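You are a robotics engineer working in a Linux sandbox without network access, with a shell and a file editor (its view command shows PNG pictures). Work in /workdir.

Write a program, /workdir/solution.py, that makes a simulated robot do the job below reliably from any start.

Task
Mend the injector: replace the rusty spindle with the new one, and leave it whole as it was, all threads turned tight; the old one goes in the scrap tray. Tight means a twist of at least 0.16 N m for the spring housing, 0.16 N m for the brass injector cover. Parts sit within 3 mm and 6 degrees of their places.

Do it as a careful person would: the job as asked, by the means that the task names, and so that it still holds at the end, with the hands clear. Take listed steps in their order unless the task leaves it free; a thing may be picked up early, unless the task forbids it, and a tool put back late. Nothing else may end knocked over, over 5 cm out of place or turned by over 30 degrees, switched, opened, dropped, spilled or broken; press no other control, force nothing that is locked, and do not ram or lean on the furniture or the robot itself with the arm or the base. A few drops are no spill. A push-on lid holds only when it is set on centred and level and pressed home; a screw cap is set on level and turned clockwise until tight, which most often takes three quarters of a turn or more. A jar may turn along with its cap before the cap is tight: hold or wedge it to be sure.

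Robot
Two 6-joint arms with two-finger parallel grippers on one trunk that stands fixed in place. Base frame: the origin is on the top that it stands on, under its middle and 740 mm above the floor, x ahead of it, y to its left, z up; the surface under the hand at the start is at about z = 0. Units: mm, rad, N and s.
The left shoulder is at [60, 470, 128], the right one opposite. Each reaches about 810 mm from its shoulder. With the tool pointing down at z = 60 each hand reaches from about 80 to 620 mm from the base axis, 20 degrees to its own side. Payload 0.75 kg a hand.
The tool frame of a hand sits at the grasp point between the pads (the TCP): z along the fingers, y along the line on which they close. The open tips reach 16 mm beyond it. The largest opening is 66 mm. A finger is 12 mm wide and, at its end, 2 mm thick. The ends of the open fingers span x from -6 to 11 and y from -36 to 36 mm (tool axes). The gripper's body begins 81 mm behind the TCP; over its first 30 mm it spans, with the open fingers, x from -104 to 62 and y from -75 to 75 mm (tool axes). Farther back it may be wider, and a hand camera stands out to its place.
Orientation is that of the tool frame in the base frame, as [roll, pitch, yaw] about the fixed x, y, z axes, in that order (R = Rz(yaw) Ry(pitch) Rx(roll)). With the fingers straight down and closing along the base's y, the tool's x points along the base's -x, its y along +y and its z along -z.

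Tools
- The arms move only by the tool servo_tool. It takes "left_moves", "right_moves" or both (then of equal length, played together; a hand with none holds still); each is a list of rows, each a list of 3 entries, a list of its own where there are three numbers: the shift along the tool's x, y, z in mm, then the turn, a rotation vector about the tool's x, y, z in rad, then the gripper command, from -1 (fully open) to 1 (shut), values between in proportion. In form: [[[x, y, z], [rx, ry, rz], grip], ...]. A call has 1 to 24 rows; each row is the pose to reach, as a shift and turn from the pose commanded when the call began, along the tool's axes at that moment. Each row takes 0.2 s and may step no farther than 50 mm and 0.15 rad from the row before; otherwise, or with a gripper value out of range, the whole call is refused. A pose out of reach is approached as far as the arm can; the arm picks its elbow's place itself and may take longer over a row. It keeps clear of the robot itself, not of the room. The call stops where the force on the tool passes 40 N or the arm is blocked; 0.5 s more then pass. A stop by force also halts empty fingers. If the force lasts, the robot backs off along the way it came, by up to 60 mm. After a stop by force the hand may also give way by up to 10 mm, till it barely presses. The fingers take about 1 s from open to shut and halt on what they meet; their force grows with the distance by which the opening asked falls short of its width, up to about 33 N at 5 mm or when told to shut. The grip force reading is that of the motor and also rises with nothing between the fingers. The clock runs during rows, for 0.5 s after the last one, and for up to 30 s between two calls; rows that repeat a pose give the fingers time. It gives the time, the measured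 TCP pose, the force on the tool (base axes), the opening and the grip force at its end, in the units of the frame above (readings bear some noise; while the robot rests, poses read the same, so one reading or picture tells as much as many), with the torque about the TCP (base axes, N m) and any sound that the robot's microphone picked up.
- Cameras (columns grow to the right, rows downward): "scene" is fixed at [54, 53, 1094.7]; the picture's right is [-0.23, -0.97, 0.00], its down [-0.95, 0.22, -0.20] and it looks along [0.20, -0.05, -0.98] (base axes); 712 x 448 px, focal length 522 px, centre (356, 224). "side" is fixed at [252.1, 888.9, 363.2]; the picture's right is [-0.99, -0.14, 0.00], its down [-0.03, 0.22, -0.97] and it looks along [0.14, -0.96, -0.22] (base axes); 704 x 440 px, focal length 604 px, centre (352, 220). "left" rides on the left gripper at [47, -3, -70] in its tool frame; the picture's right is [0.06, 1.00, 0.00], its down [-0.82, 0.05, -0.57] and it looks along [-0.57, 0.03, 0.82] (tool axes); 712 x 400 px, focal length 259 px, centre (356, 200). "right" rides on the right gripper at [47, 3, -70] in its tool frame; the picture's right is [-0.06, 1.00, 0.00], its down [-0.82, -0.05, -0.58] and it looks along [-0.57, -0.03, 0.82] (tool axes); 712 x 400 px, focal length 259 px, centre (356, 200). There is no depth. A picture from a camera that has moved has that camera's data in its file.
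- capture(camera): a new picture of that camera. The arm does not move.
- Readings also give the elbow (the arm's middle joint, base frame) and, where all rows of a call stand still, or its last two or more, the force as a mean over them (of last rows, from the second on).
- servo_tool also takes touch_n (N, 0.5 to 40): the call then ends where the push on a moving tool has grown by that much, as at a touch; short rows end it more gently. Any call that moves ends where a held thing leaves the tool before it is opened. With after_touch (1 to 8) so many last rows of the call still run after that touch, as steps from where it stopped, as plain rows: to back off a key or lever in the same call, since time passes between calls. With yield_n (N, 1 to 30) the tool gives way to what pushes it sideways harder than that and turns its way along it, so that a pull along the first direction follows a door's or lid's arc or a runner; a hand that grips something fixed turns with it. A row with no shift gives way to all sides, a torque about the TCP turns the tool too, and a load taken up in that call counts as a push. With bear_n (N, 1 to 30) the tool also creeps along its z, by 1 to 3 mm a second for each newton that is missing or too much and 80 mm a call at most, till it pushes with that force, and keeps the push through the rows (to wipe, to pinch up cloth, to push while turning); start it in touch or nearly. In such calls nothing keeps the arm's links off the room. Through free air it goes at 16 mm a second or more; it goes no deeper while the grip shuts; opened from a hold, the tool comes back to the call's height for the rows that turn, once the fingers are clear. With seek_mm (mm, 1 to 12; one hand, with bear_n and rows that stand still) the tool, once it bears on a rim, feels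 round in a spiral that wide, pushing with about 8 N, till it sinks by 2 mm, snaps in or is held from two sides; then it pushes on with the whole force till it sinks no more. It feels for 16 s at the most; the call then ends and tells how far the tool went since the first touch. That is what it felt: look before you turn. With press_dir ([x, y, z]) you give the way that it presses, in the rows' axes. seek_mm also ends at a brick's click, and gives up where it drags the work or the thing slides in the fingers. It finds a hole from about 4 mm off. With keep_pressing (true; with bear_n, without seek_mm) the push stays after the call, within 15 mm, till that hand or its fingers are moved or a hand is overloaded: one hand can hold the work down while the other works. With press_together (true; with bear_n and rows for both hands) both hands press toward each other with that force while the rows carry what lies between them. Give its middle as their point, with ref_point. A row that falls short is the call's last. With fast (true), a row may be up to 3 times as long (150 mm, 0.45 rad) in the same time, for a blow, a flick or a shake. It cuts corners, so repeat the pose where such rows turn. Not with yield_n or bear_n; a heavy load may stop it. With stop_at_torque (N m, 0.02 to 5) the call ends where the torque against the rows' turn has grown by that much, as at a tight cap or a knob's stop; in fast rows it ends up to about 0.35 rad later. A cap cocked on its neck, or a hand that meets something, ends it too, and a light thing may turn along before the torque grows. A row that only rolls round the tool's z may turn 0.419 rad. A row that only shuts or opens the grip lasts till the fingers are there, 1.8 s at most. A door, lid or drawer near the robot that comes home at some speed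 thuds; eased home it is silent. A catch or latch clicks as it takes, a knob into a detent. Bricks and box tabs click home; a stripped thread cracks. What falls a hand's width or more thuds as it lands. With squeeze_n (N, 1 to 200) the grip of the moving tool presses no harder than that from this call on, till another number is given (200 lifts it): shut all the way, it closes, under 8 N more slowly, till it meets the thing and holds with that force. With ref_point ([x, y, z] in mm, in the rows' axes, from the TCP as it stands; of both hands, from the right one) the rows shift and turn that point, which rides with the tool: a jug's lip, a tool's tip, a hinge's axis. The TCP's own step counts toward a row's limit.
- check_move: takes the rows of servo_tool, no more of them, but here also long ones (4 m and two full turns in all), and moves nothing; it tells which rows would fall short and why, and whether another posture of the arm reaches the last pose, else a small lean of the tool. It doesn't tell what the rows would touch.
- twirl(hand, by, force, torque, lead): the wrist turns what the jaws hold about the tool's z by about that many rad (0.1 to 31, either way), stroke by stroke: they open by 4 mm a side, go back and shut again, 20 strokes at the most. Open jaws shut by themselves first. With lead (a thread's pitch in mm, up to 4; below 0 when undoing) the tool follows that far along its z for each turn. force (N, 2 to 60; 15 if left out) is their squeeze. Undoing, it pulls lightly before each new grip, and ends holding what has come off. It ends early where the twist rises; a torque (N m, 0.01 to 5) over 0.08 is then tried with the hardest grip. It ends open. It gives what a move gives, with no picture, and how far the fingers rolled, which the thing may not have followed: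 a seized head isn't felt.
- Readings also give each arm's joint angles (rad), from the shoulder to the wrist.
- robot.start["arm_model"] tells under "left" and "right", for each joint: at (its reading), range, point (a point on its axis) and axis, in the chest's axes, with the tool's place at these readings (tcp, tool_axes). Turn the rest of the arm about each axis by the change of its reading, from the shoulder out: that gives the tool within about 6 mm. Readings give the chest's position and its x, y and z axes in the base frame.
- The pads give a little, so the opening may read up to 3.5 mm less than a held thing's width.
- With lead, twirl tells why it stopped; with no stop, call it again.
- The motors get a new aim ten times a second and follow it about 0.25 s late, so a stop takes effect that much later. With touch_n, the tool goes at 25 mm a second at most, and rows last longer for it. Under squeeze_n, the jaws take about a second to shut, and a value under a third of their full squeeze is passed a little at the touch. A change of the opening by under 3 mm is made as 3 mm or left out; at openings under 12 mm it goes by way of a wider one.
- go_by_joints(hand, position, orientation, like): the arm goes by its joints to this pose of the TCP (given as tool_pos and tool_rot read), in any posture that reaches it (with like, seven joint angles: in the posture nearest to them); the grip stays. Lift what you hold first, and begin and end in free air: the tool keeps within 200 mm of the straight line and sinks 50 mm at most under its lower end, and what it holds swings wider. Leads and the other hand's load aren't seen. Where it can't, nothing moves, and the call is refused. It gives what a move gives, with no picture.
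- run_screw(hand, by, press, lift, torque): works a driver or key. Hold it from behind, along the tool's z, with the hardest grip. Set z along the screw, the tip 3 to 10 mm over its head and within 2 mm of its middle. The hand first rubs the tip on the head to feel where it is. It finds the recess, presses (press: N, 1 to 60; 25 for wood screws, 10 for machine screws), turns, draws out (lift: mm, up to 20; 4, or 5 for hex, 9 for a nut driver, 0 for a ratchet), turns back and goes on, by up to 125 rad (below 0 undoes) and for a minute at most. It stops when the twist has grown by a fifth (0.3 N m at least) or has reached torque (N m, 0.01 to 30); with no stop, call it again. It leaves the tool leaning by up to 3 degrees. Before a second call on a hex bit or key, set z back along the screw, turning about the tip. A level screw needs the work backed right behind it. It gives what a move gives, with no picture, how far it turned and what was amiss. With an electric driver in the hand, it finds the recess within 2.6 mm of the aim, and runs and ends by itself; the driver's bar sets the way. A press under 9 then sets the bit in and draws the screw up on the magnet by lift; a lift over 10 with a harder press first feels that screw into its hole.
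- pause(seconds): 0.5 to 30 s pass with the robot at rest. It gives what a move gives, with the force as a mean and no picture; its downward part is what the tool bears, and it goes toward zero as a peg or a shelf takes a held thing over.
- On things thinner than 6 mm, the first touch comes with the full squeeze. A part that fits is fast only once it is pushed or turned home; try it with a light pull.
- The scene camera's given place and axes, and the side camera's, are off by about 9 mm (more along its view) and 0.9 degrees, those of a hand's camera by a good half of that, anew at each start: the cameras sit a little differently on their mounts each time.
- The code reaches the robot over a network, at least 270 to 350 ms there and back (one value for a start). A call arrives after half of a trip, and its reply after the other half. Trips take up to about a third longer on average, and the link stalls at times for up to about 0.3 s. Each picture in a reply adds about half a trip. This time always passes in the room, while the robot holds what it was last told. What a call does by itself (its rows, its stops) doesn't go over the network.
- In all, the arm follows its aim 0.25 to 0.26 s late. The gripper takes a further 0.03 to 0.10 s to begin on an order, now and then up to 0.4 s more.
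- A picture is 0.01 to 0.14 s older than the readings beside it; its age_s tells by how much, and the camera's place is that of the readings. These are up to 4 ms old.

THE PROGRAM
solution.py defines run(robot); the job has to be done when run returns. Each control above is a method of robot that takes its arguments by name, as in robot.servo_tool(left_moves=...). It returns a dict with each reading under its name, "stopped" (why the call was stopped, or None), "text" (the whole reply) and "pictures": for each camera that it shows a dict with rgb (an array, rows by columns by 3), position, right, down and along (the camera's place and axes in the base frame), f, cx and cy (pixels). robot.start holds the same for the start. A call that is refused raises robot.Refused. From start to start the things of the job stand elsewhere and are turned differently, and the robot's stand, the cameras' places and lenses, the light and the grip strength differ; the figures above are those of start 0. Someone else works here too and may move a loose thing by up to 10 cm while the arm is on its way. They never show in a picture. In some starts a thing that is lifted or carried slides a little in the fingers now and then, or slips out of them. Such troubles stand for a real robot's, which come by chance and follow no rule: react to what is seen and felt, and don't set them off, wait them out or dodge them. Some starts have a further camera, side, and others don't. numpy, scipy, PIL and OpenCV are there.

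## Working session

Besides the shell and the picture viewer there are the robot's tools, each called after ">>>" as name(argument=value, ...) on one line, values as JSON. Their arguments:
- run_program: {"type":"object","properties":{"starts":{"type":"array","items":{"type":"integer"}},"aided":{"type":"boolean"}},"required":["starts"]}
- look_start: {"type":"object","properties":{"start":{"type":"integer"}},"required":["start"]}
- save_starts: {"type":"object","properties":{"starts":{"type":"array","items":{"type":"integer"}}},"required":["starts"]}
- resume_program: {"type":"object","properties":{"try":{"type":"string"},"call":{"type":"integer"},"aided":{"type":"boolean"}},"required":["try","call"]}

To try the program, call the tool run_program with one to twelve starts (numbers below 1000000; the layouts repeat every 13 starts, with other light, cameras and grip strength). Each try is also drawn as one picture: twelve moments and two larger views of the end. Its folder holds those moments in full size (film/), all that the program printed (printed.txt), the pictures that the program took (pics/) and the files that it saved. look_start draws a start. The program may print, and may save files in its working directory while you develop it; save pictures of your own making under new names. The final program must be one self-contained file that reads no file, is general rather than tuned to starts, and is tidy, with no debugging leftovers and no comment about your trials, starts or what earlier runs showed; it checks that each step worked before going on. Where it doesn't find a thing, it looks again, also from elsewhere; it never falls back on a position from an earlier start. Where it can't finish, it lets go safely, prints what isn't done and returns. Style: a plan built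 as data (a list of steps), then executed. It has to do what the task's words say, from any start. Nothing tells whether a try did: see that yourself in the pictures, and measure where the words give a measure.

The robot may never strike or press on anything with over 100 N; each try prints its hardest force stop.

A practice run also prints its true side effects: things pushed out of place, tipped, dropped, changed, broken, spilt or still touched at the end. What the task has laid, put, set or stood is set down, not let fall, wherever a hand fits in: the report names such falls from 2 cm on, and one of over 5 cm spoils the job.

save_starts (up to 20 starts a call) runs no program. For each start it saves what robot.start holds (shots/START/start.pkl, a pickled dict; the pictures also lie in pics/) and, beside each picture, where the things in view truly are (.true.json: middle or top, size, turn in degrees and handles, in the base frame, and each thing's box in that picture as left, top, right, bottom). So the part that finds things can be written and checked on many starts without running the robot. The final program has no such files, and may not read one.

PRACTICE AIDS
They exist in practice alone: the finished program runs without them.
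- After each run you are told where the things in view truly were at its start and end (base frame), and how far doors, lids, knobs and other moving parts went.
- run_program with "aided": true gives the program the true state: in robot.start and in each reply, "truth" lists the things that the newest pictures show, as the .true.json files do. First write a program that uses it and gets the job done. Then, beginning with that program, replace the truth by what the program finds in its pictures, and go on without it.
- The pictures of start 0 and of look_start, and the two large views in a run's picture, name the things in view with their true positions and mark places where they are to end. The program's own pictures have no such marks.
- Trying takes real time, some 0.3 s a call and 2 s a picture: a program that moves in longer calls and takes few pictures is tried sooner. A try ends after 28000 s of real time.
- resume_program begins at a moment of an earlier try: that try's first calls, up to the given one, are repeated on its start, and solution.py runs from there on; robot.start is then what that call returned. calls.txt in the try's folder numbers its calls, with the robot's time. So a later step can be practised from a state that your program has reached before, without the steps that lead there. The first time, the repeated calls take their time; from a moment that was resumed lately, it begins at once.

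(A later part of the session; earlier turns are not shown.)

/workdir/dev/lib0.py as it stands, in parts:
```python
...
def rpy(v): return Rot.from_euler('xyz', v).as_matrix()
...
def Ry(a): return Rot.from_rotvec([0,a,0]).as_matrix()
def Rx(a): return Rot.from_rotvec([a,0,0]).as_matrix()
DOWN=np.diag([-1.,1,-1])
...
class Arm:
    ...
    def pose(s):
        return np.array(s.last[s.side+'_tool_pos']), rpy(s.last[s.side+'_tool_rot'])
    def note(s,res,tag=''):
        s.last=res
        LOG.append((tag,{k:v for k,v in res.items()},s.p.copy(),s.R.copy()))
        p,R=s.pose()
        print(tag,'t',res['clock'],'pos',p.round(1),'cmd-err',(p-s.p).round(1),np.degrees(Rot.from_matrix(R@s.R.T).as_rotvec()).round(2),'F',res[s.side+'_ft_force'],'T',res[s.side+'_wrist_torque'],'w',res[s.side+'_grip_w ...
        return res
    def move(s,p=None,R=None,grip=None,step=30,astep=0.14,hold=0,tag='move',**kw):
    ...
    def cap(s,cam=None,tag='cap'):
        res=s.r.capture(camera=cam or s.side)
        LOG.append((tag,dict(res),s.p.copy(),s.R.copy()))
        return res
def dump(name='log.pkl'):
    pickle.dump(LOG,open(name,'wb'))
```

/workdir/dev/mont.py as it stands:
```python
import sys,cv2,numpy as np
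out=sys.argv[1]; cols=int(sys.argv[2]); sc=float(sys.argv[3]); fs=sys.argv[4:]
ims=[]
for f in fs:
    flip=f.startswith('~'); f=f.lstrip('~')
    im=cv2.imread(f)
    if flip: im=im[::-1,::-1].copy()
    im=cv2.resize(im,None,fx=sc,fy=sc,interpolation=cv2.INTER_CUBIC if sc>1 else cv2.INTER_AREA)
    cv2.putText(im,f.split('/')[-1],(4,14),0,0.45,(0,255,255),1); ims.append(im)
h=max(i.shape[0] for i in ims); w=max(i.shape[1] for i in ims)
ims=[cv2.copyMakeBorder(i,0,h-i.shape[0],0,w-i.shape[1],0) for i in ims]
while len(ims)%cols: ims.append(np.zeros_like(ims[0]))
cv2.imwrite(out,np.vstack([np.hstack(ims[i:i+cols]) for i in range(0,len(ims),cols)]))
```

>>> run_program(starts=[0], aided=true)

```text
start 0: the program ran to its end; ended at 45 s after 38 calls; force stops 0; side effects: none; picture: runs/003_start0/film.png
truly, at the start (base frame, mm): new spindle middle [286.0, 129.0, 38.0], turned 158.0 degrees; brass injector cover middle [340.0, 200.0, 114.0], turned -90.0 degrees; scrap tray top [430.0, -20.0, 4.0], turned -90.0 degrees; leaflet middle [664.0, 179.0, 133.0], turned -107.0 degrees
truly, at the end (base frame, mm): new spindle middle [286.0, 129.0, 38.0], turned 158.0 degrees; brass injector cover middle [340.0, 200.0, 114.0], turned -90.0 degrees; scrap tray top [430.0, -20.0, 4.0], turned -90.0 degrees; spindle block middle [310.0, 0.0, 15.0], turned -90.0 degrees; scrap tray middle [430.0, -20.0, 14.0], turned -90.0 degrees; leaflet middle [664.0, 179.0, 133.0], turned -107.0 degrees
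[0.12, 0.16, -0.03] w 66.0 0.1 stop None []
move t 5.0 pos [261.6 198.2 193.7] cmd-err [ 1.6 -1.8 -6.3] [1.24 0.4  0.2 ] F [4.3, -4.9, 2.2] T [0.13, 0.15, 0.0] w 66.0 0.1 stop None []
move t 7.1 pos [260.8 247.9 195.7] cmd-err [ 0.8 -2.1 -4.3] [1.01 0.29 0.09] F [3.6, -5.0, 1.1] T [0.05, 0.07, 0.03] w 66.0 0.0 stop None []
move t 9.6 pos [258.4 151.3 197.9] cmd-err [-1.6  1.3 -2.1] [ 0.44 -0.29  0.04] F [-3.3, 6.1, -2.4] T [-0.17, -0.05, -0.02] w 66.0 0.1 stop None []
move t 13.1 pos [340.8 267.5 193.3] cmd-err [ 0.8 -2.5 -6.7] [0.98 0.48 0.25] F [5.7, -5.4, 3.0] T [0.12, 0.12, 0.03] w 66.0 0.2 stop None []
move t 15.4 pos [338.4 202.6 198.6] cmd-err [-1.6  2.6 -1.4] [ 0.35 -0.27 -0.15] F [-5.4, 4.9, -2.9] T [-0.12, -0.16, -0.05] w 66.0 0.1 stop None []
move t 18.1 pos [338.2 201.9 199.3] cmd-err [-1.8  1.9 -0.7] [ 0.41 -0.28 -0.03] F [-2.4, 3.0, -1.3] T [0.04, 0.12, -0.01] w 66.0 0.1 stop None []
move t 20.8 pos [338.4 201.6 199.4] cmd-err [-1.6  1.6 -0.6] [ 0.38 -0.17 -0.49] F [-2.5, 3.5, -0.9] T [0.02, 0.09, -0.02] w 66.0 0.0 stop None []
move t 23.4 pos [338.5 201.2 199.9] cmd-err [-1.5  1.2 -0.1] [ 0.4  -0.22 -0.08] F [-0.9, 2.4, -0.3] T [0.07, 0.13, -0.03] w 66.0 0.1 stop None []
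move t 26.1 pos [338.7 201.  199.9] cmd-err [-1.3  1.  -0.1] [ 0.45 -0.27 -0.14] F [-1.6, 1.2, -0.3] T [0.1, 0.15, -0.02] w 66.0 0.1 stop None []
move t 28.4 pos [340.7 131.2 198.6] cmd-err [ 0.7  1.2 -1.4] [ 0.36 -0.49 -0.08] F [-4.6, 6.6, -3.8] T [-0.19, -0.07, 0.01] w 66.0 0.1 stop None []
move t 31.9 pos [341.4 197.7 191.2] cmd-err [ 1.4 -2.3 -8.8] [1.29 0.63 0.2 ] F [5.4, -5.6, 2.1] T [0.09, 0.16, 0.05] w 66.0 0.1 stop None []
move t 33.6 pos [341.4 198.  191.2] cmd-err [ 1.4 -2.  -8.8] [1.29 0.63 0.26] F [4.0, -4.4, 0.8] T [0.06, 0.09, 0.03] w 50.0 0.0 stop None []
move t 35.3 pos [341.3 198.6 191.7] cmd-err [ 1.3 -1.4 -8.3] [1.41 0.69 0.25] F [0.2, -1.6, -2.2] T [-0.11, -0.15, 0.0] w 33.0 0.0 stop None []
move t 37.0 pos [341.6 198.7 192. ] cmd-err [ 1.6 -1.3 -8. ] [1.41 0.57 0.03] F [4.4, -5.5, 1.3] T [0.09, 0.15, 0.03] w 17.0 0.0 stop None []
move t 38.9 pos [341.7 199.  192.1] cmd-err [ 1.7 -1.  -7.9] [1.24 0.69 0.03] F [3.5, -2.6, 1.6] T [0.08, 0.14, -0.02] w 0.0 26.0 stop None []
move t 41.2 pos [341.7 199.2 191.9] cmd-err [ 1.7 -0.8 -8.1] [1.24 0.57 0.03] F [4.1, -2.9, 0.6] T [0.09, 0.19, -0.04] w 66.0 0.1 stop None []
move t 43.1 pos [341.5 198.9 167.6] cmd-err [ 1.5 -1.1 -2.4] [ 0.49 -0.11 -0.09] F [3.4, -2.2, 2.5] T [0.1, 0.15, -0.01] w 66.0 0.1 stop None []
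```

```bash
cd /workdir; P=runs/003_start0/pics; ls $P/*_left.png | tr '\n' ' '; python3 dev/mont.py m0.png 3 0.9 $(ls $P/*_left.png | sed -n '2,19p' | sed 's/^/~/')
```

```text
runs/003_start0/pics/000_left.png runs/003_start0/pics/002_left.png runs/003_start0/pics/004_left.png runs/003_start0/pics/007_left.png runs/003_start0/pics/009_left.png runs/003_start0/pics/012_left.png runs/003_start0/pics/014_left.png runs/003_start0/pics/016_left.png runs/003_start0/pics/019_left.png runs/003_start0/pics/022_left.png runs/003_start0/pics/024_left.png runs/003_start0/pics/026_left.png runs/003_start0/pics/029_left.png runs/003_start0/pics/031_left.png runs/003_start0/pics/034_left.png runs/003_start0/pics/036_left.png runs/003_start0/pics/038_left.png runs/003_start0/pics/041_left.png runs/003_start0/pics/043_left.png 
```

View /workdir/m0.png

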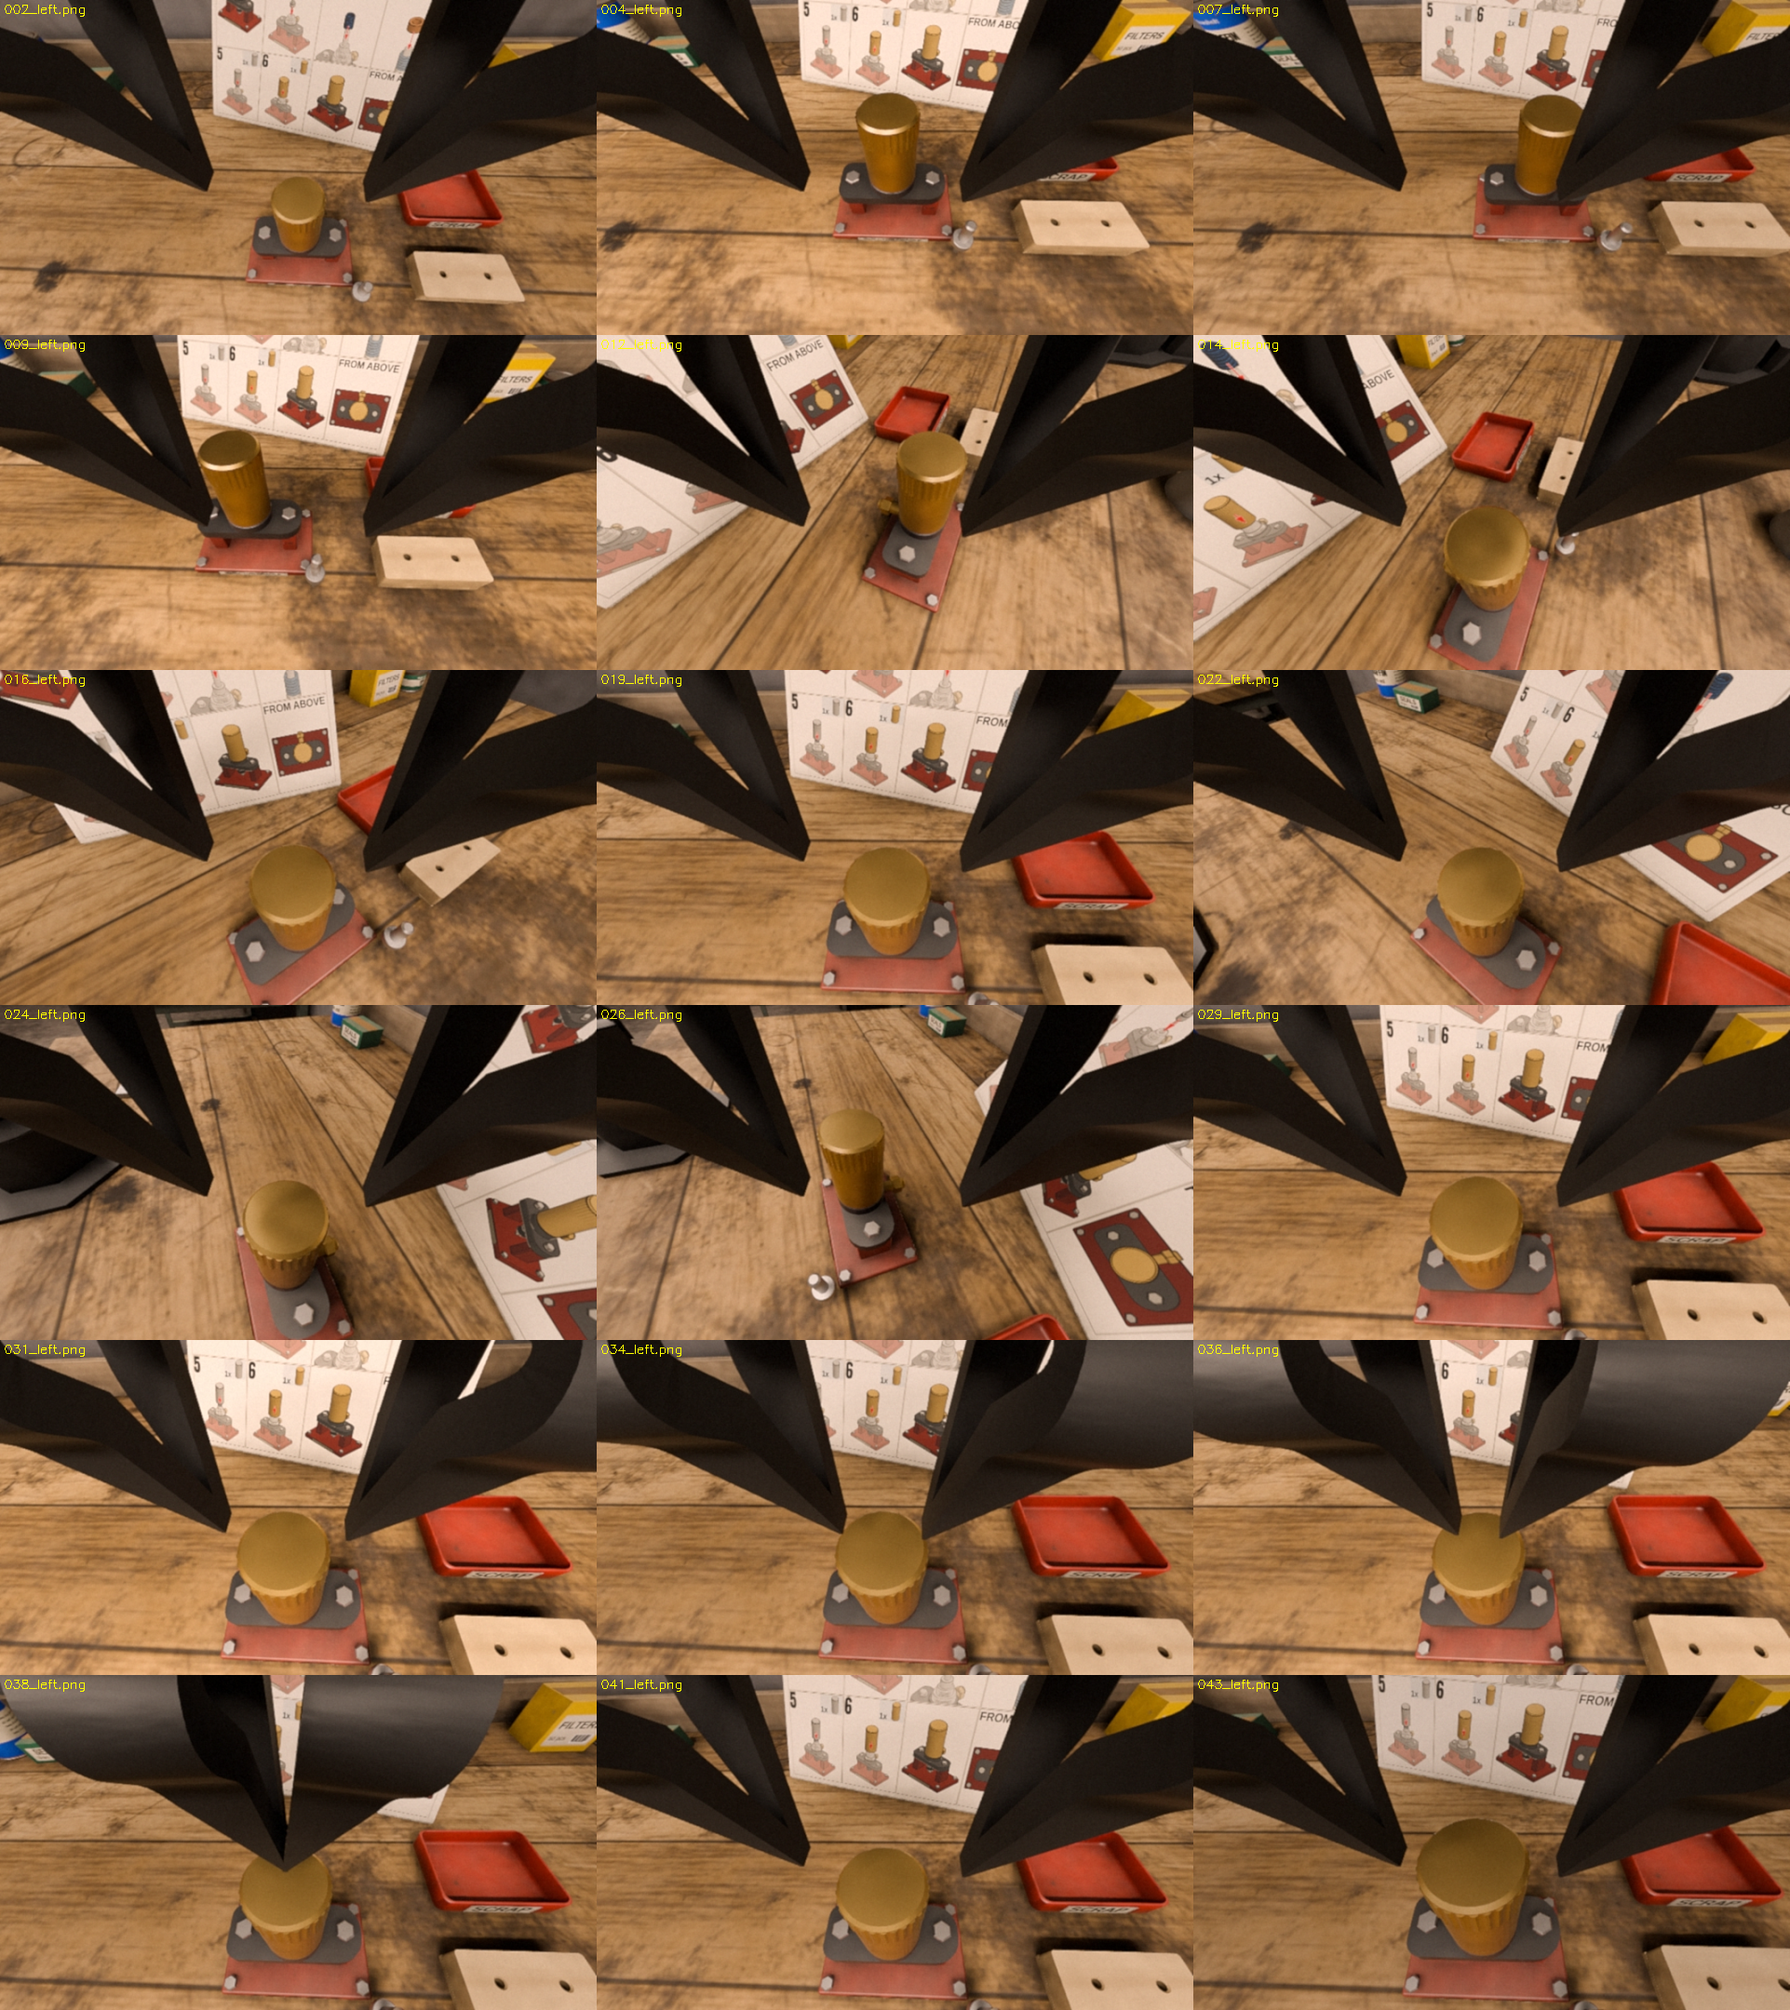

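```bash
cd /workdir/dev; cat > ba0.py <<'E'
import pickle,sys,numpy as np,cv2
from scipy.spatial.transform import Rotation as Rot
from scipy.optimize import least_squares
from scipy.sparse import lil_matrix
np.set_printoptions(suppress=True,linewidth=200)
def load(path,cam='left'):
    LOG=pickle.load(open(path,'rb')); V=[]; last=None
    for tag,r,p,R in LOG:
        if cam+'_tool_pos' in r: last=r
        if cam in r.get('pictures',{}):
            P=r['pictures'][cam]
            Rc=np.array([P['right'],P['down'],P['along']]).T
            u,s,vt=np.linalg.svd(Rc); Rc=u@vt
            V.append(dict(rgb=P['rgb'],R=Rc,p=np.array(P['position']),f=P['f'],r=last,tag=tag,cmd=(p,R),truth=r.get('truth')))
    return V
def ortho(v,x0,y0,W,H,res,z=0):
    # pixel (i,j)->(x0+j*res... )
    K=np.array([[v['f'],0,355.5],[0,v['f'],199.5],[0,0,1]])
    A=np.array([[0,-res,x0],[-res,0,y0],[0,0,z]],float); A[:,2]-=v['p']
    Hm=K@v['R'].T@A
    return cv2.warpPerspective(v['rgb'],Hm,(W,H),flags=cv2.INTER_LINEAR|cv2.WARP_INVERSE_MAP),Hm
def ba(V,anchor,free_k=False):
    sift=cv2.SIFT_create(contrastThreshold=0.015)
    F=[]
    for v in V:
        o,Hm=ortho(v,anchor[0]+260,anchor[1]+350,700,560,1.0)
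        g=cv2.cvtColor(o,cv2.COLOR_RGB2GRAY)
        m=cv2.erode((g>45).astype(np.uint8),np.ones((9,9)))
        k,d=sift.detectAndCompute(g,m)
        pt=np.array([a.pt for a in k]); uv=cv2.perspectiveTransform(pt[None],Hm)[0]
        F.append((pt,uv,d))
    obs=[]
    bf=cv2.BFMatcher()
    for i in range(len(V)):
        for j in range(i):
            ms=[a for a,b in bf.knnMatch(F[i][2],F[j][2],k=2) if a.distance<0.75*b.distance]
            if len(ms)<15: continue
            a=np.array([m.queryIdx for m in ms]);b=np.array([m.trainIdx for m in ms])
            ok=np.linalg.norm(F[i][0][a]-F[j][0][b],axis=1)<60
            a=a[ok];b=b[ok]
            if len(a)<15: continue
            Hh,inl=cv2.findHomography(F[i][1][a],F[j][1][b],cv2.RANSAC,1.5)
            inl=inl.ravel()>0
            if inl.sum()<15: continue
            sel=np.random.permutation(np.where(inl)[0])[:60]
            obs.append((i,j,F[i][1][a[sel]],F[j][1][b[sel]]))
    print(len(obs),sum(len(o[2]) for o in obs))
    n=len(V)
    def poses(x): return [(Rot.from_rotvec(x[6*i:6*i+3]).as_matrix()@V[i]['R'],V[i]['p']+x[6*i+3:6*i+6]) for i in range(n)]
    def res(x):
        P=poses(x); f=259.3+x[-2]; k=x[-1]; out=[]
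        def ray(uv):
            q=(uv-[355.5,199.5])/f; q=q*(1+k*(q**2).sum(1))[:,None]; return q
        for i,j,a,b in obs:
            d=np.c_[ray(a),np.ones(len(a))]@P[i][0].T
            X=P[i][1]+d*(-P[i][1][2]/d[:,2])[:,None]
            c=(X-P[j][1])@P[j][0]
            out.append(((c[:,:2]/c[:,2:]-ray(b))*f).ravel())
        X=x[:-2].reshape(-1,6)
        out.append((X[:,3:]/20).ravel()); out.append((X[:,:3]/0.2).ravel())
        out.append(x[-2:]*([0.01,0.1] if free_k else [100,1e5]))
        return np.concatenate(out)
    s=least_squares(res,np.zeros(6*n+2),loss='soft_l1',f_scale=0.5,x_scale=[0.01]*0+list(np.tile([.01,.01,.01,3,3,3],n))+[1,0.01],max_nfev=25)
    print('rms',np.sqrt(np.mean(s.fun**2)),np.median(abs(s.fun)),s.x[-2:])
    for i,(R,p) in enumerate(poses(s.x)):
        V[i]['Rt']=R;V[i]['pt']=p
        print(i,V[i]['p'].round(0),np.degrees(s.x[6*i:6*i+3]).round(2),s.x[6*i+3:6*i+6].round(1),V[i]['r']['left_joint angles'])
    return V
if __name__=='__main__':
    V=load('../runs/003_start0/log.pkl')
    ba(V,[340,200],True)
    V=ba(V,[340,200],False)
    pickle.dump(V,open('V3.pkl','wb'))
E
time python3 ba0.py
```

```text
153 9103
rms 0.3889636018645263 0.18908344361262175 [ 0.18738737 -0.00032604]
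0 [250. 200. 328.] [ 0.83 -1.93 -0.2 ] [-1.3 -1.3  0.7] [0.846, 0.002, 0.0, 1.47, -0.005, 1.677, 0.846]
1 [214. 194. 264.] [ 0.67 -2.02 -0.68] [-1.9 -1.4 -1.3] [0.935, -0.049, 0.0, 1.744, -0.005, 1.468, 0.939]
2 [214. 244. 266.] [ 0.86 -1.93 -0.71] [-2.4  0.2 -0.6] [0.84, -0.178, 0.0, 1.878, -0.007, 1.459, 0.843]
3 [210. 148. 268.] [ 0.5  -2.13 -0.61] [-2.  -3.3 -1.6] [1.019, 0.059, 0.0, 1.599, -0.007, 1.487, 1.019]
4 [321. 309. 264.] [ 1.66 -1.38 -0.69] [-2.   8.9  2.2] [0.63, -0.024, 0.0, 1.717, -0.009, 1.468, -0.564]
5 [318. 245. 269.] [ 1.42 -1.59 -0.58] [-1.6  6.2  1.4] [0.77, 0.093, 0.0, 1.553, -0.007, 1.496, -0.433]
6 [297. 226. 270.] [ 1.17 -1.63 -0.56] [-2.   2.9  0.2] [0.771, 0.094, 0.0, 1.548, -0.009, 1.501, 0.169]
7 [290. 199. 270.] [ 0.96 -1.84 -0.59] [-0.2 -0.  -0.9] [0.771, 0.096, 0.0, 1.546, -0.009, 1.501, 0.763]
8 [300. 172. 270.] [ 0.93 -2.09 -0.58] [ 3.  -1.8 -1.2] [0.771, 0.096, 0.0, 1.545, -0.007, 1.503, 1.37]
9 [324. 156. 269.] [ 1.05 -2.38 -0.58] [ 5.9 -1.5 -0.4] [0.771, 0.098, 0.0, 1.545, -0.007, 1.501, 1.969]
10 [325.  86. 268.] [ 0.84 -2.5  -0.43] [ 6.9 -3.8 -0.8] [0.883, 0.279, 0.0, 1.297, -0.009, 1.564, 2.082]
11 [294. 193. 262.] [ 0.97 -1.81 -0.61] [ 0.1 -0.4 -1.2] [0.773, 0.129, 0.0, 1.532, -0.009, 1.504, 0.778]
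12 [294. 194. 262.] [ 0.99 -1.81 -0.6 ] [ 0.1 -0.5 -1.3] [0.773, 0.127, 0.0, 1.532, -0.009, 1.504, 0.777]
13 [294. 194. 262.] [ 0.96 -1.83 -0.63] [-0.3 -0.2 -1.1] [0.773, 0.127, 0.0, 1.532, -0.009, 1.508, 0.778]
14 [294. 194. 262.] [ 0.99 -1.85 -0.62] [-0.2 -0.2 -1.1] [0.773, 0.127, 0.0, 1.532, -0.01, 1.506, 0.773]
15 [295. 195. 262.] [ 0.98 -1.83 -0.61] [-0.3 -0.4 -1.1] [0.77, 0.126, 0.0, 1.534, -0.007, 1.506, 0.77]
16 [295. 195. 262.] [ 1.   -1.83 -0.6 ] [-0.3 -0.5 -1.1] [0.77, 0.126, 0.0, 1.534, -0.007, 1.504, 0.77]
17 [294. 196. 238.] [ 0.96 -1.79 -0.8 ] [ 0.2  0.1 -1.9] [0.77, 0.124, 0.0, 1.618, -0.009, 1.405, 0.768]
153 9103
rms 0.610659828765648 0.3121508798384886 [-0.00061718 -0.00000147]
0 [250. 200. 328.] [-0.22 -0.17  0.28] [0.8 0.1 1.5] [0.846, 0.002, 0.0, 1.47, -0.005, 1.677, 0.846]
1 [214. 194. 264.] [-0.27 -0.22 -0.32] [-1.6 -1.9  1.7] [0.935, -0.049, 0.0, 1.744, -0.005, 1.468, 0.939]
2 [214. 244. 266.] [-0.02 -0.06 -0.38] [-1.9 -0.8  0.9] [0.84, -0.178, 0.0, 1.878, -0.007, 1.459, 0.843]
3 [210. 148. 268.] [-0.45 -0.34 -0.23] [-1.5 -3.7  2.8] [1.019, 0.059, 0.0, 1.599, -0.007, 1.487, 1.019]
4 [321. 309. 264.] [ 0.86  0.22 -0.44] [-3.7  6.7 -1.7] [0.63, -0.024, 0.0, 1.717, -0.009, 1.468, -0.564]
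5 [318. 245. 269.] [ 0.6   0.18 -0.2 ] [-1.4  5.  -1.4] [0.77, 0.093, 0.0, 1.553, -0.007, 1.496, -0.433]
6 [297. 226. 270.] [ 0.36  0.12 -0.01] [-1.9  1.7 -1.3] [0.771, 0.094, 0.0, 1.548, -0.009, 1.501, 0.169]
7 [290. 199. 270.] [-0.   -0.02 -0.02] [ 0.   0.2 -0.7] [0.771, 0.096, 0.0, 1.546, -0.009, 1.501, 0.763]
8 [300. 172. 270.] [-0.03 -0.46 -0.03] [ 2.4 -0.8 -1.1] [0.771, 0.096, 0.0, 1.545, -0.007, 1.503, 1.37]
9 [324. 156. 269.] [ 0.25 -0.9   0.11] [ 4.6 -0.8 -1.7] [0.771, 0.098, 0.0, 1.545, -0.007, 1.501, 1.969]
10 [325.  86. 268.] [ 0.15 -1.28  0.4 ] [ 5.4 -3.5 -1.2] [0.883, 0.279, 0.0, 1.297, -0.009, 1.564, 2.082]
11 [294. 193. 262.] [ 0.02 -0.03 -0.03] [-0.  -0.2 -1. ] [0.773, 0.129, 0.0, 1.532, -0.009, 1.504, 0.778]
12 [294. 194. 262.] [ 0.03  0.   -0.03] [ 0.1 -0.3 -1. ] [0.773, 0.127, 0.0, 1.532, -0.009, 1.504, 0.777]
13 [294. 194. 262.] [ 0.01  0.   -0.06] [-0.2 -0.1 -0.8] [0.773, 0.127, 0.0, 1.532, -0.009, 1.508, 0.778]
14 [294. 194. 262.] [ 0.06  0.01 -0.05] [ 0.  -0.2 -0.9] [0.773, 0.127, 0.0, 1.532, -0.01, 1.506, 0.773]
15 [295. 195. 262.] [ 0.06  0.   -0.03] [-0.2 -0.5 -0.9] [0.77, 0.126, 0.0, 1.534, -0.007, 1.506, 0.77]
16 [295. 195. 262.] [ 0.04  0.   -0.03] [-0.2 -0.4 -0.8] [0.77, 0.126, 0.0, 1.534, -0.007, 1.504, 0.77]
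17 [294. 196. 238.] [ 0.08 -0.04 -0.23] [-0.9 -0.5 -1.5] [0.77, 0.124, 0.0, 1.618, -0.009, 1.405, 0.768]
real	0m33.135s
user	0m45.143s
sys	0m0.583s
```

```bash
cd /workdir/dev; cat > e3.py <<'E'
def show(r):
    print('   TEXT:',[l for l in r['text'].split('\n') if not l.startswith(('right','chest','left_','clock'))])
    print('   TRUTH',[(t['name'],t.get('centre'),t.get('size'),t.get('yaw'),t.get('tilt'),t.get('foot_top_z')) for t in r.get('truth',[]) if t['name'] not in('leaflet','scrap tray','carton','wax tin')])
def run(robot):
    L=Arm(robot,'left')
    c=np.array([340,200.])
    R=Rx(-0.015)@Ry(0.03)@DOWN
    L.move([340,200,200],R,hold=2)
    L.move([340,200,165],R,hold=2); L.cap()
    L.move([340,200,138],R,hold=2,step=10); L.cap(); L.cap('side')
    r=L.move(grip=1,hold=2); show(r); L.cap()
    for k in range(3):
        r=robot.twirl(hand='left',by=-6.28,force=30,lead=-2); L.note(r,'twirl'); show(r)
        show(L.cap('side'))
        if 'come off' in r['text'] or r['left_grip_width']<50 : break
    L.cap()
    dump()
E
cat lib0.py e3.py > ../solution.py
```

```text
(no output)
```

>>> run_program(starts=[0], aided=true)

```text
start 0: the program ran to its end; ended at 143 s after 15 calls; force stops 0; side effects: none; picture: runs/004_start0/film.png
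truly, at the start (base frame, mm): new spindle middle [286.0, 129.0, 38.0], turned 158.0 degrees; brass injector cover middle [340.0, 200.0, 114.0], turned -90.0 degrees; scrap tray top [430.0, -20.0, 4.0], turned -90.0 degrees; leaflet middle [664.0, 179.0, 133.0], turned -107.0 degrees
truly, at the end (base frame, mm): new spindle middle [286.0, 129.0, 38.0], turned 158.0 degrees; brass injector cover middle [340.0, 200.0, 119.0], turned -85.0 degrees; scrap tray top [430.0, -20.0, 4.0], turned -90.0 degrees; spindle block middle [310.0, 0.0, 15.0], turned -90.0 degrees; scrap tray middle [430.0, -20.0, 14.0], turned -90.0 degrees; leaflet middle [664.0, 179.0, 133.0], turned -107.0 degrees
9.0, 38.0], [20.0, 20.0, 75.0], 158.0, 0, [0.0, 75.0]), ('brass injector cover', [340.0, 200.0, 114.0], [48.0, 48.0, 80.0], -90.0, 0, [74.0, 154.0]), ('spindle block', [310.0, 0.0, 15.0], [110.0, 50.0, 30.0], -90.0, 0, [0.0, 30.0])]
twirl t 63.1 pos [338.4 201.8 141.8] cmd-err [-1.6  1.8  3.8] [ 0.25 -0.11 -0.19] F [0.9, -0.5, -0.1] T [0.01, 0.04, -0.01] w 66.0 0.1 stop None []
   TEXT: ['fingers rolled: -6.283', 'strokes: 5']
   TRUTH [('new spindle', [286.0, 129.0, 38.0], [20.0, 20.0, 75.0], 158.0, 0, [0.0, 75.0]), ('brass injector cover', [340.0, 200.0, 116.0], [48.0, 48.0, 80.0], -88.0, 0, [76.0, 156.0]), ('spindle block', [310.0, 0.0, 15.0], [110.0, 50.0, 30.0], -90.0, 0, [0.0, 30.0])]
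   TEXT: ['taken']
   TRUTH [('new spindle', [286.0, 129.0, 38.0], [20.0, 20.0, 75.0], 158.0, 0, [0.0, 75.0]), ('brass injector cover', [340.0, 200.0, 116.0], [48.0, 48.0, 80.0], -88.0, 0, [76.0, 156.0]), ('spindle block', [310.0, 0.0, 15.0], [110.0, 50.0, 30.0], -90.0, 0, [0.0, 30.0])]
twirl t 102.2 pos [338.6 202.  142.9] cmd-err [-1.4  2.   4.9] [ 0.25 -0.12 -1.51] F [-1.5, 0.4, 0.2] T [-0.04, 0.01, 0.01] w 66.0 0.0 stop None []
   TEXT: ['fingers rolled: -6.283', 'strokes: 4']
   TRUTH [('new spindle', [286.0, 129.0, 38.0], [20.0, 20.0, 75.0], 158.0, 0, [0.0, 75.0]), ('brass injector cover', [340.0, 200.0, 117.0], [48.0, 48.0, 80.0], -87.0, 0, [77.0, 157.0]), ('spindle block', [310.0, 0.0, 15.0], [110.0, 50.0, 30.0], -90.0, 0, [0.0, 30.0])]
   TEXT: ['taken']
   TRUTH [('new spindle', [286.0, 129.0, 38.0], [20.0, 20.0, 75.0], 158.0, 0, [0.0, 75.0]), ('brass injector cover', [340.0, 200.0, 117.0], [48.0, 48.0, 80.0], -87.0, 0, [77.0, 157.0]), ('spindle block', [310.0, 0.0, 15.0], [110.0, 50.0, 30.0], -90.0, 0, [0.0, 30.0])]
twirl t 142.3 pos [337.9 202.1 143.9] cmd-err [-2.1  2.1  5.9] [ 0.48 -0.13 -2.66] F [-0.6, 0.3, -0.2] T [-0.01, -0.03, 0.04] w 65.8 0.0 stop None []
   TEXT: ['fingers rolled: -6.283', 'strokes: 4']
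   TRUTH [('new spindle', [286.0, 129.0, 38.0], [20.0, 20.0, 75.0], 158.0, 0, [0.0, 75.0]), ('brass injector cover', [340.0, 200.0, 119.0], [48.0, 48.0, 80.0], -85.0, 0, [79.0, 159.0]), ('spindle block', [310.0, 0.0, 15.0], [110.0, 50.0, 30.0], -90.0, 0, [0.0, 30.0])]
   TEXT: ['taken']
   TRUTH [('new spindle', [286.0, 129.0, 38.0], [20.0, 20.0, 75.0], 158.0, 0, [0.0, 75.0]), ('brass injector cover', [340.0, 200.0, 119.0], [48.0, 48.0, 80.0], -85.0, 0, [79.0, 159.0]), ('spindle block', [310.0, 0.0, 15.0], [110.0, 50.0, 30.0], -90.0, 0, [0.0, 30.0])]
```

```bash
cd /workdir/dev; cat >> lib0.py <<'E'
def show(r):
    print('   TEXT:',[l for l in r['text'].split('\n') if not l.startswith(('right','chest','left_','clock'))])
    print('   TRUTH',[(t['name'],t.get('centre'),t.get('size'),t.get('yaw'),t.get('tilt'),t.get('foot_top_z')) for t in r.get('truth',[]) if t['name'] not in('leaflet','scrap tray','carton','wax tin','spindle block')])
E
cat > e3.py <<'E'
def run(robot):
    L=Arm(robot,'left')
    for k in range(3):
        r=robot.twirl(hand='left',by=-20,force=30,lead=-1.5); L.note(r,'twirl'); show(r)
        L.cap('side')
        if r['left_grip_width']<50 : break
    L.p,L.R=L.pose(); L.grip=1
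    show(L.cap())
    for k in range(3):
        r=L.move(L.p+[0,0,30],step=8); show(r); L.cap(); L.cap('side')
    dump()
E
cat lib0.py e3.py > ../solution.py
```

```text
(no output)
```

>>> resume_program(try="004_start0", call=15, aided=true)

```text
start 0: the program ran to its end; ended at 361 s after 16 calls; force stops 0; side effects: inj cover is still touched; picture: runs/005_start0/film.png
truly, at the start (base frame, mm): new spindle middle [286.0, 129.0, 38.0], turned 158.0 degrees; brass injector cover middle [340.0, 200.0, 114.0], turned -90.0 degrees; scrap tray top [430.0, -20.0, 4.0], turned -90.0 degrees; leaflet middle [664.0, 179.0, 133.0], turned -107.0 degrees
truly, at the end (base frame, mm): new spindle middle [286.0, 129.0, 38.0], turned 158.0 degrees; spring housing middle [340.0, 200.0, 116.0], turned -90.0 degrees; brass injector cover middle [339.0, 199.0, 201.0], turned 13.0 degrees; scrap tray top [430.0, -20.0, 4.0], turned -90.0 degrees; spindle block middle [310.0, 0.0, 15.0], turned -90.0 degrees; scrap tray middle [430.0, -20.0, 14.0], turned -90.0 degrees; leaflet middle [664.0, 179.0, 133.0], turned -107.0 degrees
, 75.0]), ('brass injector cover', [340.0, 200.0, 119.0], [48.0, 48.0, 80.0], 24.0, 0, [79.0, 159.0])]
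twirl t 288.6 pos [337.3 201.2 157.7] cmd-err [-0.8 -0.9 13.8] [  3.8    0.43 115.24] F [0.0, 0.5, -0.5] T [-0.02, 0.04, -0.05] w 66.0 0.0 stop None []
   TEXT: ['fingers rolled: -12.566', 'strokes: 5']
   TRUTH [('new spindle', [286.0, 129.0, 38.0], [20.0, 20.0, 75.0], 158.0, 0, [0.0, 75.0]), ('brass injector cover', [340.0, 200.0, 119.0], [48.0, 48.0, 80.0], 19.0, 0, [79.0, 159.0])]
twirl t 352.3 pos [337.3 200.6 160.9] cmd-err [-0.8 -1.5 17. ] [  3.95   0.26 113.64] F [-0.1, 1.0, -0.8] T [-0.01, 0.01, 0.01] w 66.0 0.1 stop None []
   TEXT: ['fingers rolled: -12.566', 'strokes: 5']
   TRUTH [('new spindle', [286.0, 129.0, 38.0], [20.0, 20.0, 75.0], 158.0, 0, [0.0, 75.0]), ('brass injector cover', [340.0, 200.0, 119.0], [48.0, 48.0, 80.0], 13.0, 0, [79.0, 159.0])]
   TEXT: ['taken']
   TRUTH [('new spindle', [286.0, 129.0, 38.0], [20.0, 20.0, 75.0], 158.0, 0, [0.0, 75.0]), ('brass injector cover', [340.0, 200.0, 119.0], [48.0, 48.0, 80.0], 13.0, 0, [79.0, 159.0])]
move t 354.9 pos [336.6 201.8 181.7] cmd-err [-0.7  1.2 -9.2] [ 0.89  0.89 -0.1 ] F [-2.0, 2.0, -6.1] T [-0.11, -0.13, -0.02] w 47.0 33.0 stop None []
   TEXT: ["left joints allow a turn about the tool's z of: [5.76, -0.349]"]
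   TRUTH [('new spindle', [286.0, 129.0, 38.0], [20.0, 20.0, 75.0], 158.0, 0, [0.0, 75.0]), ('brass injector cover', [338.0, 201.0, 140.0], [48.0, 48.0, 80.0], 12.0, 1, [99.0, 180.0])]
move t 357.4 pos [337.3 201.2 209.6] cmd-err [  0.    0.6 -11.3] [ 1.09  1.15 -0.21] F [-1.7, 0.6, -7.6] T [-0.11, -0.11, -0.01] w 47.0 32.6 stop None []
   TEXT: ["left joints allow a turn about the tool's z of: [5.76, -0.349]"]
   TRUTH [('new spindle', [286.0, 129.0, 38.0], [20.0, 20.0, 75.0], 158.0, 0, [0.0, 75.0]), ('spring housing', [340.0, 200.0, 116.0], [36.0, 36.0, 64.0], -90.0, 0, [84.0, 148.0]), ('brass injector cover', [338.0, 200.0, 168.0], [48.0, 48.0, 80.0], 13.0, 0, [127.0, 208.0])]
move t 360.0 pos [337.8 200.7 242.5] cmd-err [ 0.5  0.1 -8.4] [ 0.78  0.85 -0.22] F [-2.4, 2.1, -7.5] T [-0.17, -0.14, -0.02] w 47.0 32.2 stop None []
   TEXT: ["left joints allow a turn about the tool's z of: [5.76, -0.349]"]
   TRUTH [('new spindle', [286.0, 129.0, 38.0], [20.0, 20.0, 75.0], 158.0, 0, [0.0, 75.0]), ('spring housing', [340.0, 200.0, 116.0], [36.0, 36.0, 64.0], -90.0, 0, [84.0, 148.0]), ('brass injector cover', [339.0, 199.0, 200.0], [48.0, 48.0, 80.0], 13.0, 1, [160.0, 241.0])]
```

```bash
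cd /workdir; P=runs/005_start0/pics; head -c 900 runs/005_start0/printed.txt; ls $P/*.png | tr '\n' ' '; python3 dev/mont.py m0.png 2 1 $(ls $P/*_left.png | tail -3 | sed 's/^/~/') $(ls $P/*_side.png | tail -3)
```

```text
twirl t 209.4 pos [337.1 202.7 146.7] cmd-err [-1.   0.6  2.8] [  3.64   0.57 107.04] F [0.6, -0.3, 0.3] T [0.02, 0.04, 0.02] w 65.8 0.1 stop None []
   TEXT: ['fingers rolled: -14.486', 'strokes: 6']
   TRUTH [('new spindle', [286.0, 129.0, 38.0], [20.0, 20.0, 75.0], 158.0, 0, [0.0, 75.0]), ('brass injector cover', [340.0, 200.0, 119.0], [48.0, 48.0, 80.0], 24.0, 0, [79.0, 159.0])]
twirl t 288.6 pos [337.3 201.2 157.7] cmd-err [-0.8 -0.9 13.8] [  3.8    0.43 115.24] F [0.0, 0.5, -0.5] T [-0.02, 0.04, -0.05] w 66.0 0.0 stop None []
   TEXT: ['fingers rolled: -12.566', 'strokes: 5']
   TRUTH [('new spindle', [286.0, 129.0, 38.0], [20.0, 20.0, 75.0], 158.0, 0, [0.0, 75.0]), ('brass injector cover', [340.0, 200.0, 119.0], [48.0, 48.0, 80.0], 19.0, 0, [79.0, 159.0])]
twirl t 352.3 pos [337.3 200.6 160.9] cmd-err [-0.8 -1.5 17. ] [  3.95   0.26 113.64] F [-0.1, 1.0, -0.8] T [-0.01, 0.01, 0.01runs/005_start0/pics/020_left.png runs/005_start0/pics/023_side.png runs/005_start0/pics/026_side.png runs/005_start0/pics/029_side.png runs/005_start0/pics/030_left.png runs/005_start0/pics/032_left.png runs/005_start0/pics/033_side.png runs/005_start0/pics/035_left.png runs/005_start0/pics/036_side.png runs/005_start0/pics/038_left.png runs/005_start0/pics/039_side.png 
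```

View /workdir/m0.png

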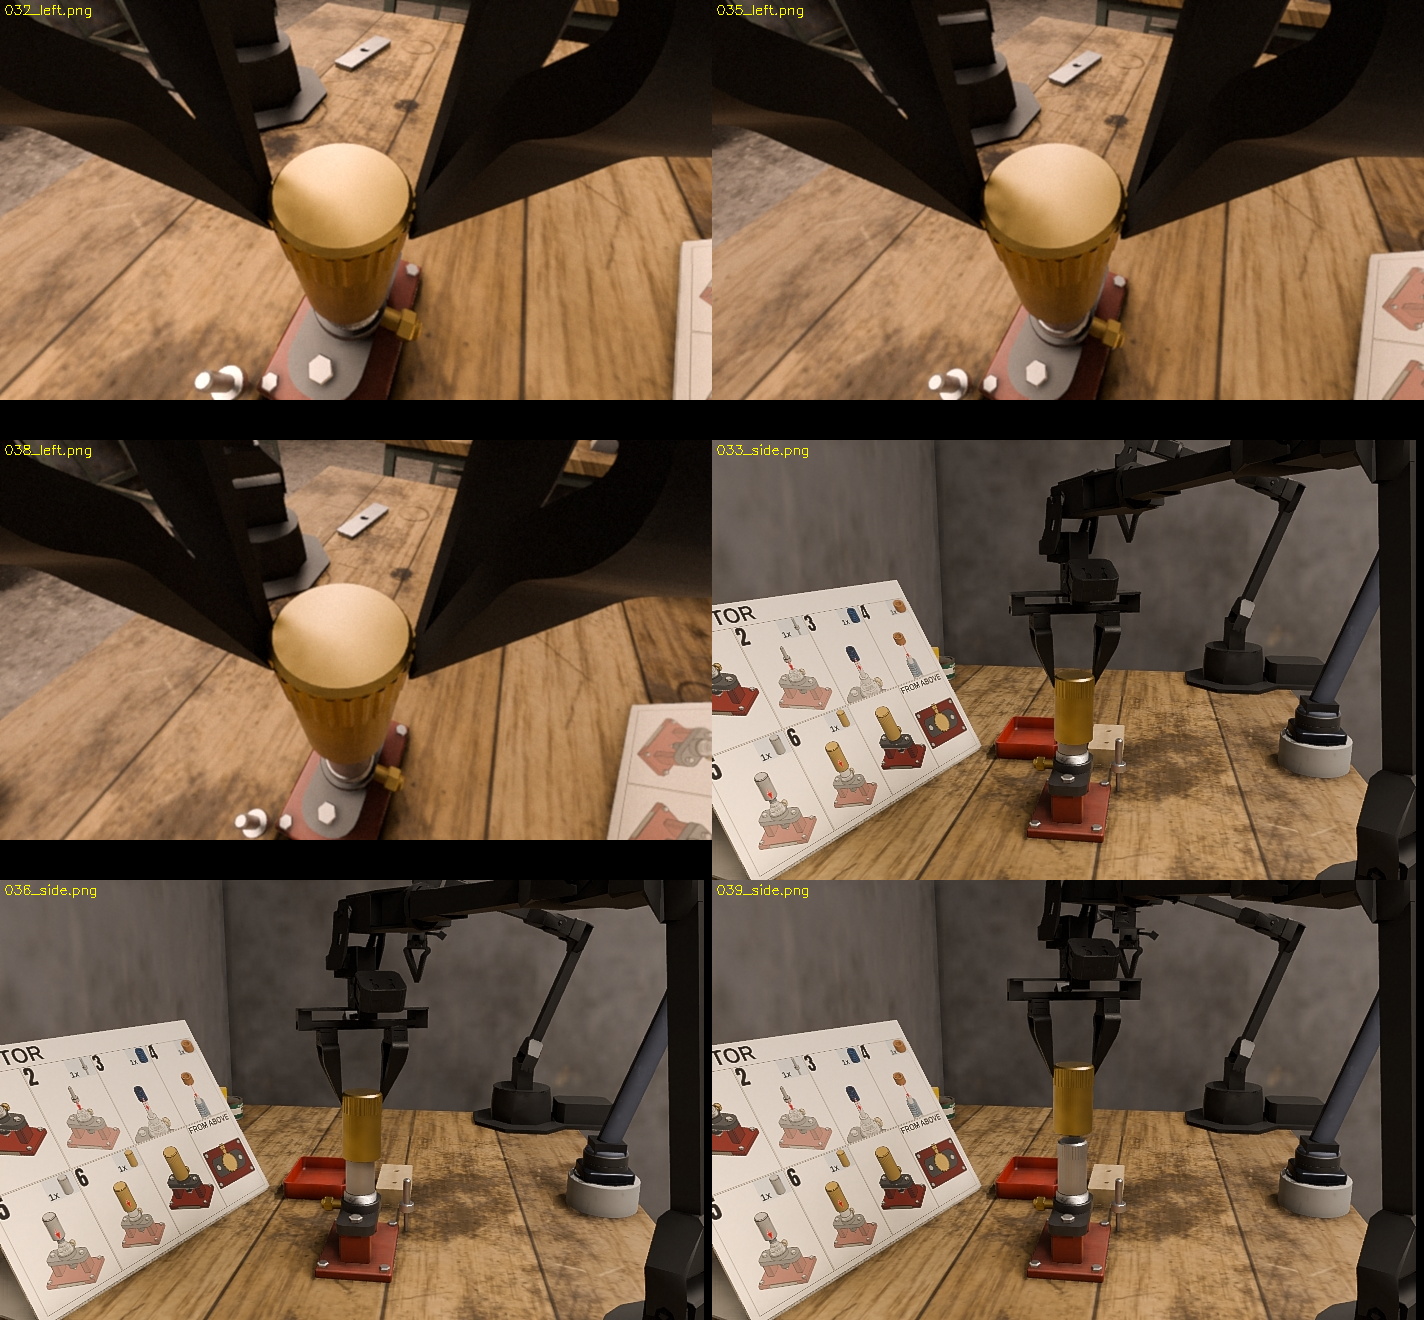

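```bash
cd /workdir/dev; cat > e3.py <<'E'
def run(robot):
    L=Arm(robot,'left'); L.grip=1
    L.p=np.array([337.3,200.6,250.9]); L.R=rpy(robot.start['left_tool_rot']); L.R=Rot.from_rotvec(-np.radians([.78,.85,-.22])).as_matrix()@L.R
    R=Rx(-0.015)@Ry(0.03)@DOWN
    L.move([337,200,265])
    L.move([330,320,265],R)
    L.move([330,320,110],R); show(L.cap())
    r=L.move([330,320,70],R,step=5,touch_n=5); show(r); L.cap('side')
    L.p,_=L.pose()
    r=L.move(grip=-1); show(r); L.cap()
    L.move(L.p+[0,0,100]); L.cap()
    L.move([300,200,200]); show(L.cap()); L.cap('side')
    L.move([340,200,170]); L.cap()
    L.move([340,200,134],step=10); L.cap()
    for k in range(2):
        r=robot.twirl(hand='left',by=-12.5,force=30,lead=-1.5); L.note(r,'twirl'); show(r)
    L.p,L.R=L.pose()
    show(L.move(grip=1))
    for k in range(3):
        r=L.move(L.p+[0,0,28],step=8); show(r); L.cap(); L.cap('side')
    dump()
E
cat lib0.py e3.py > ../solution.py; tail -3 ../runs/005_start0/calls.txt
```

```text
29 360.0 s servo_tool
30 360.3 s capture
31 360.8 s capture
```

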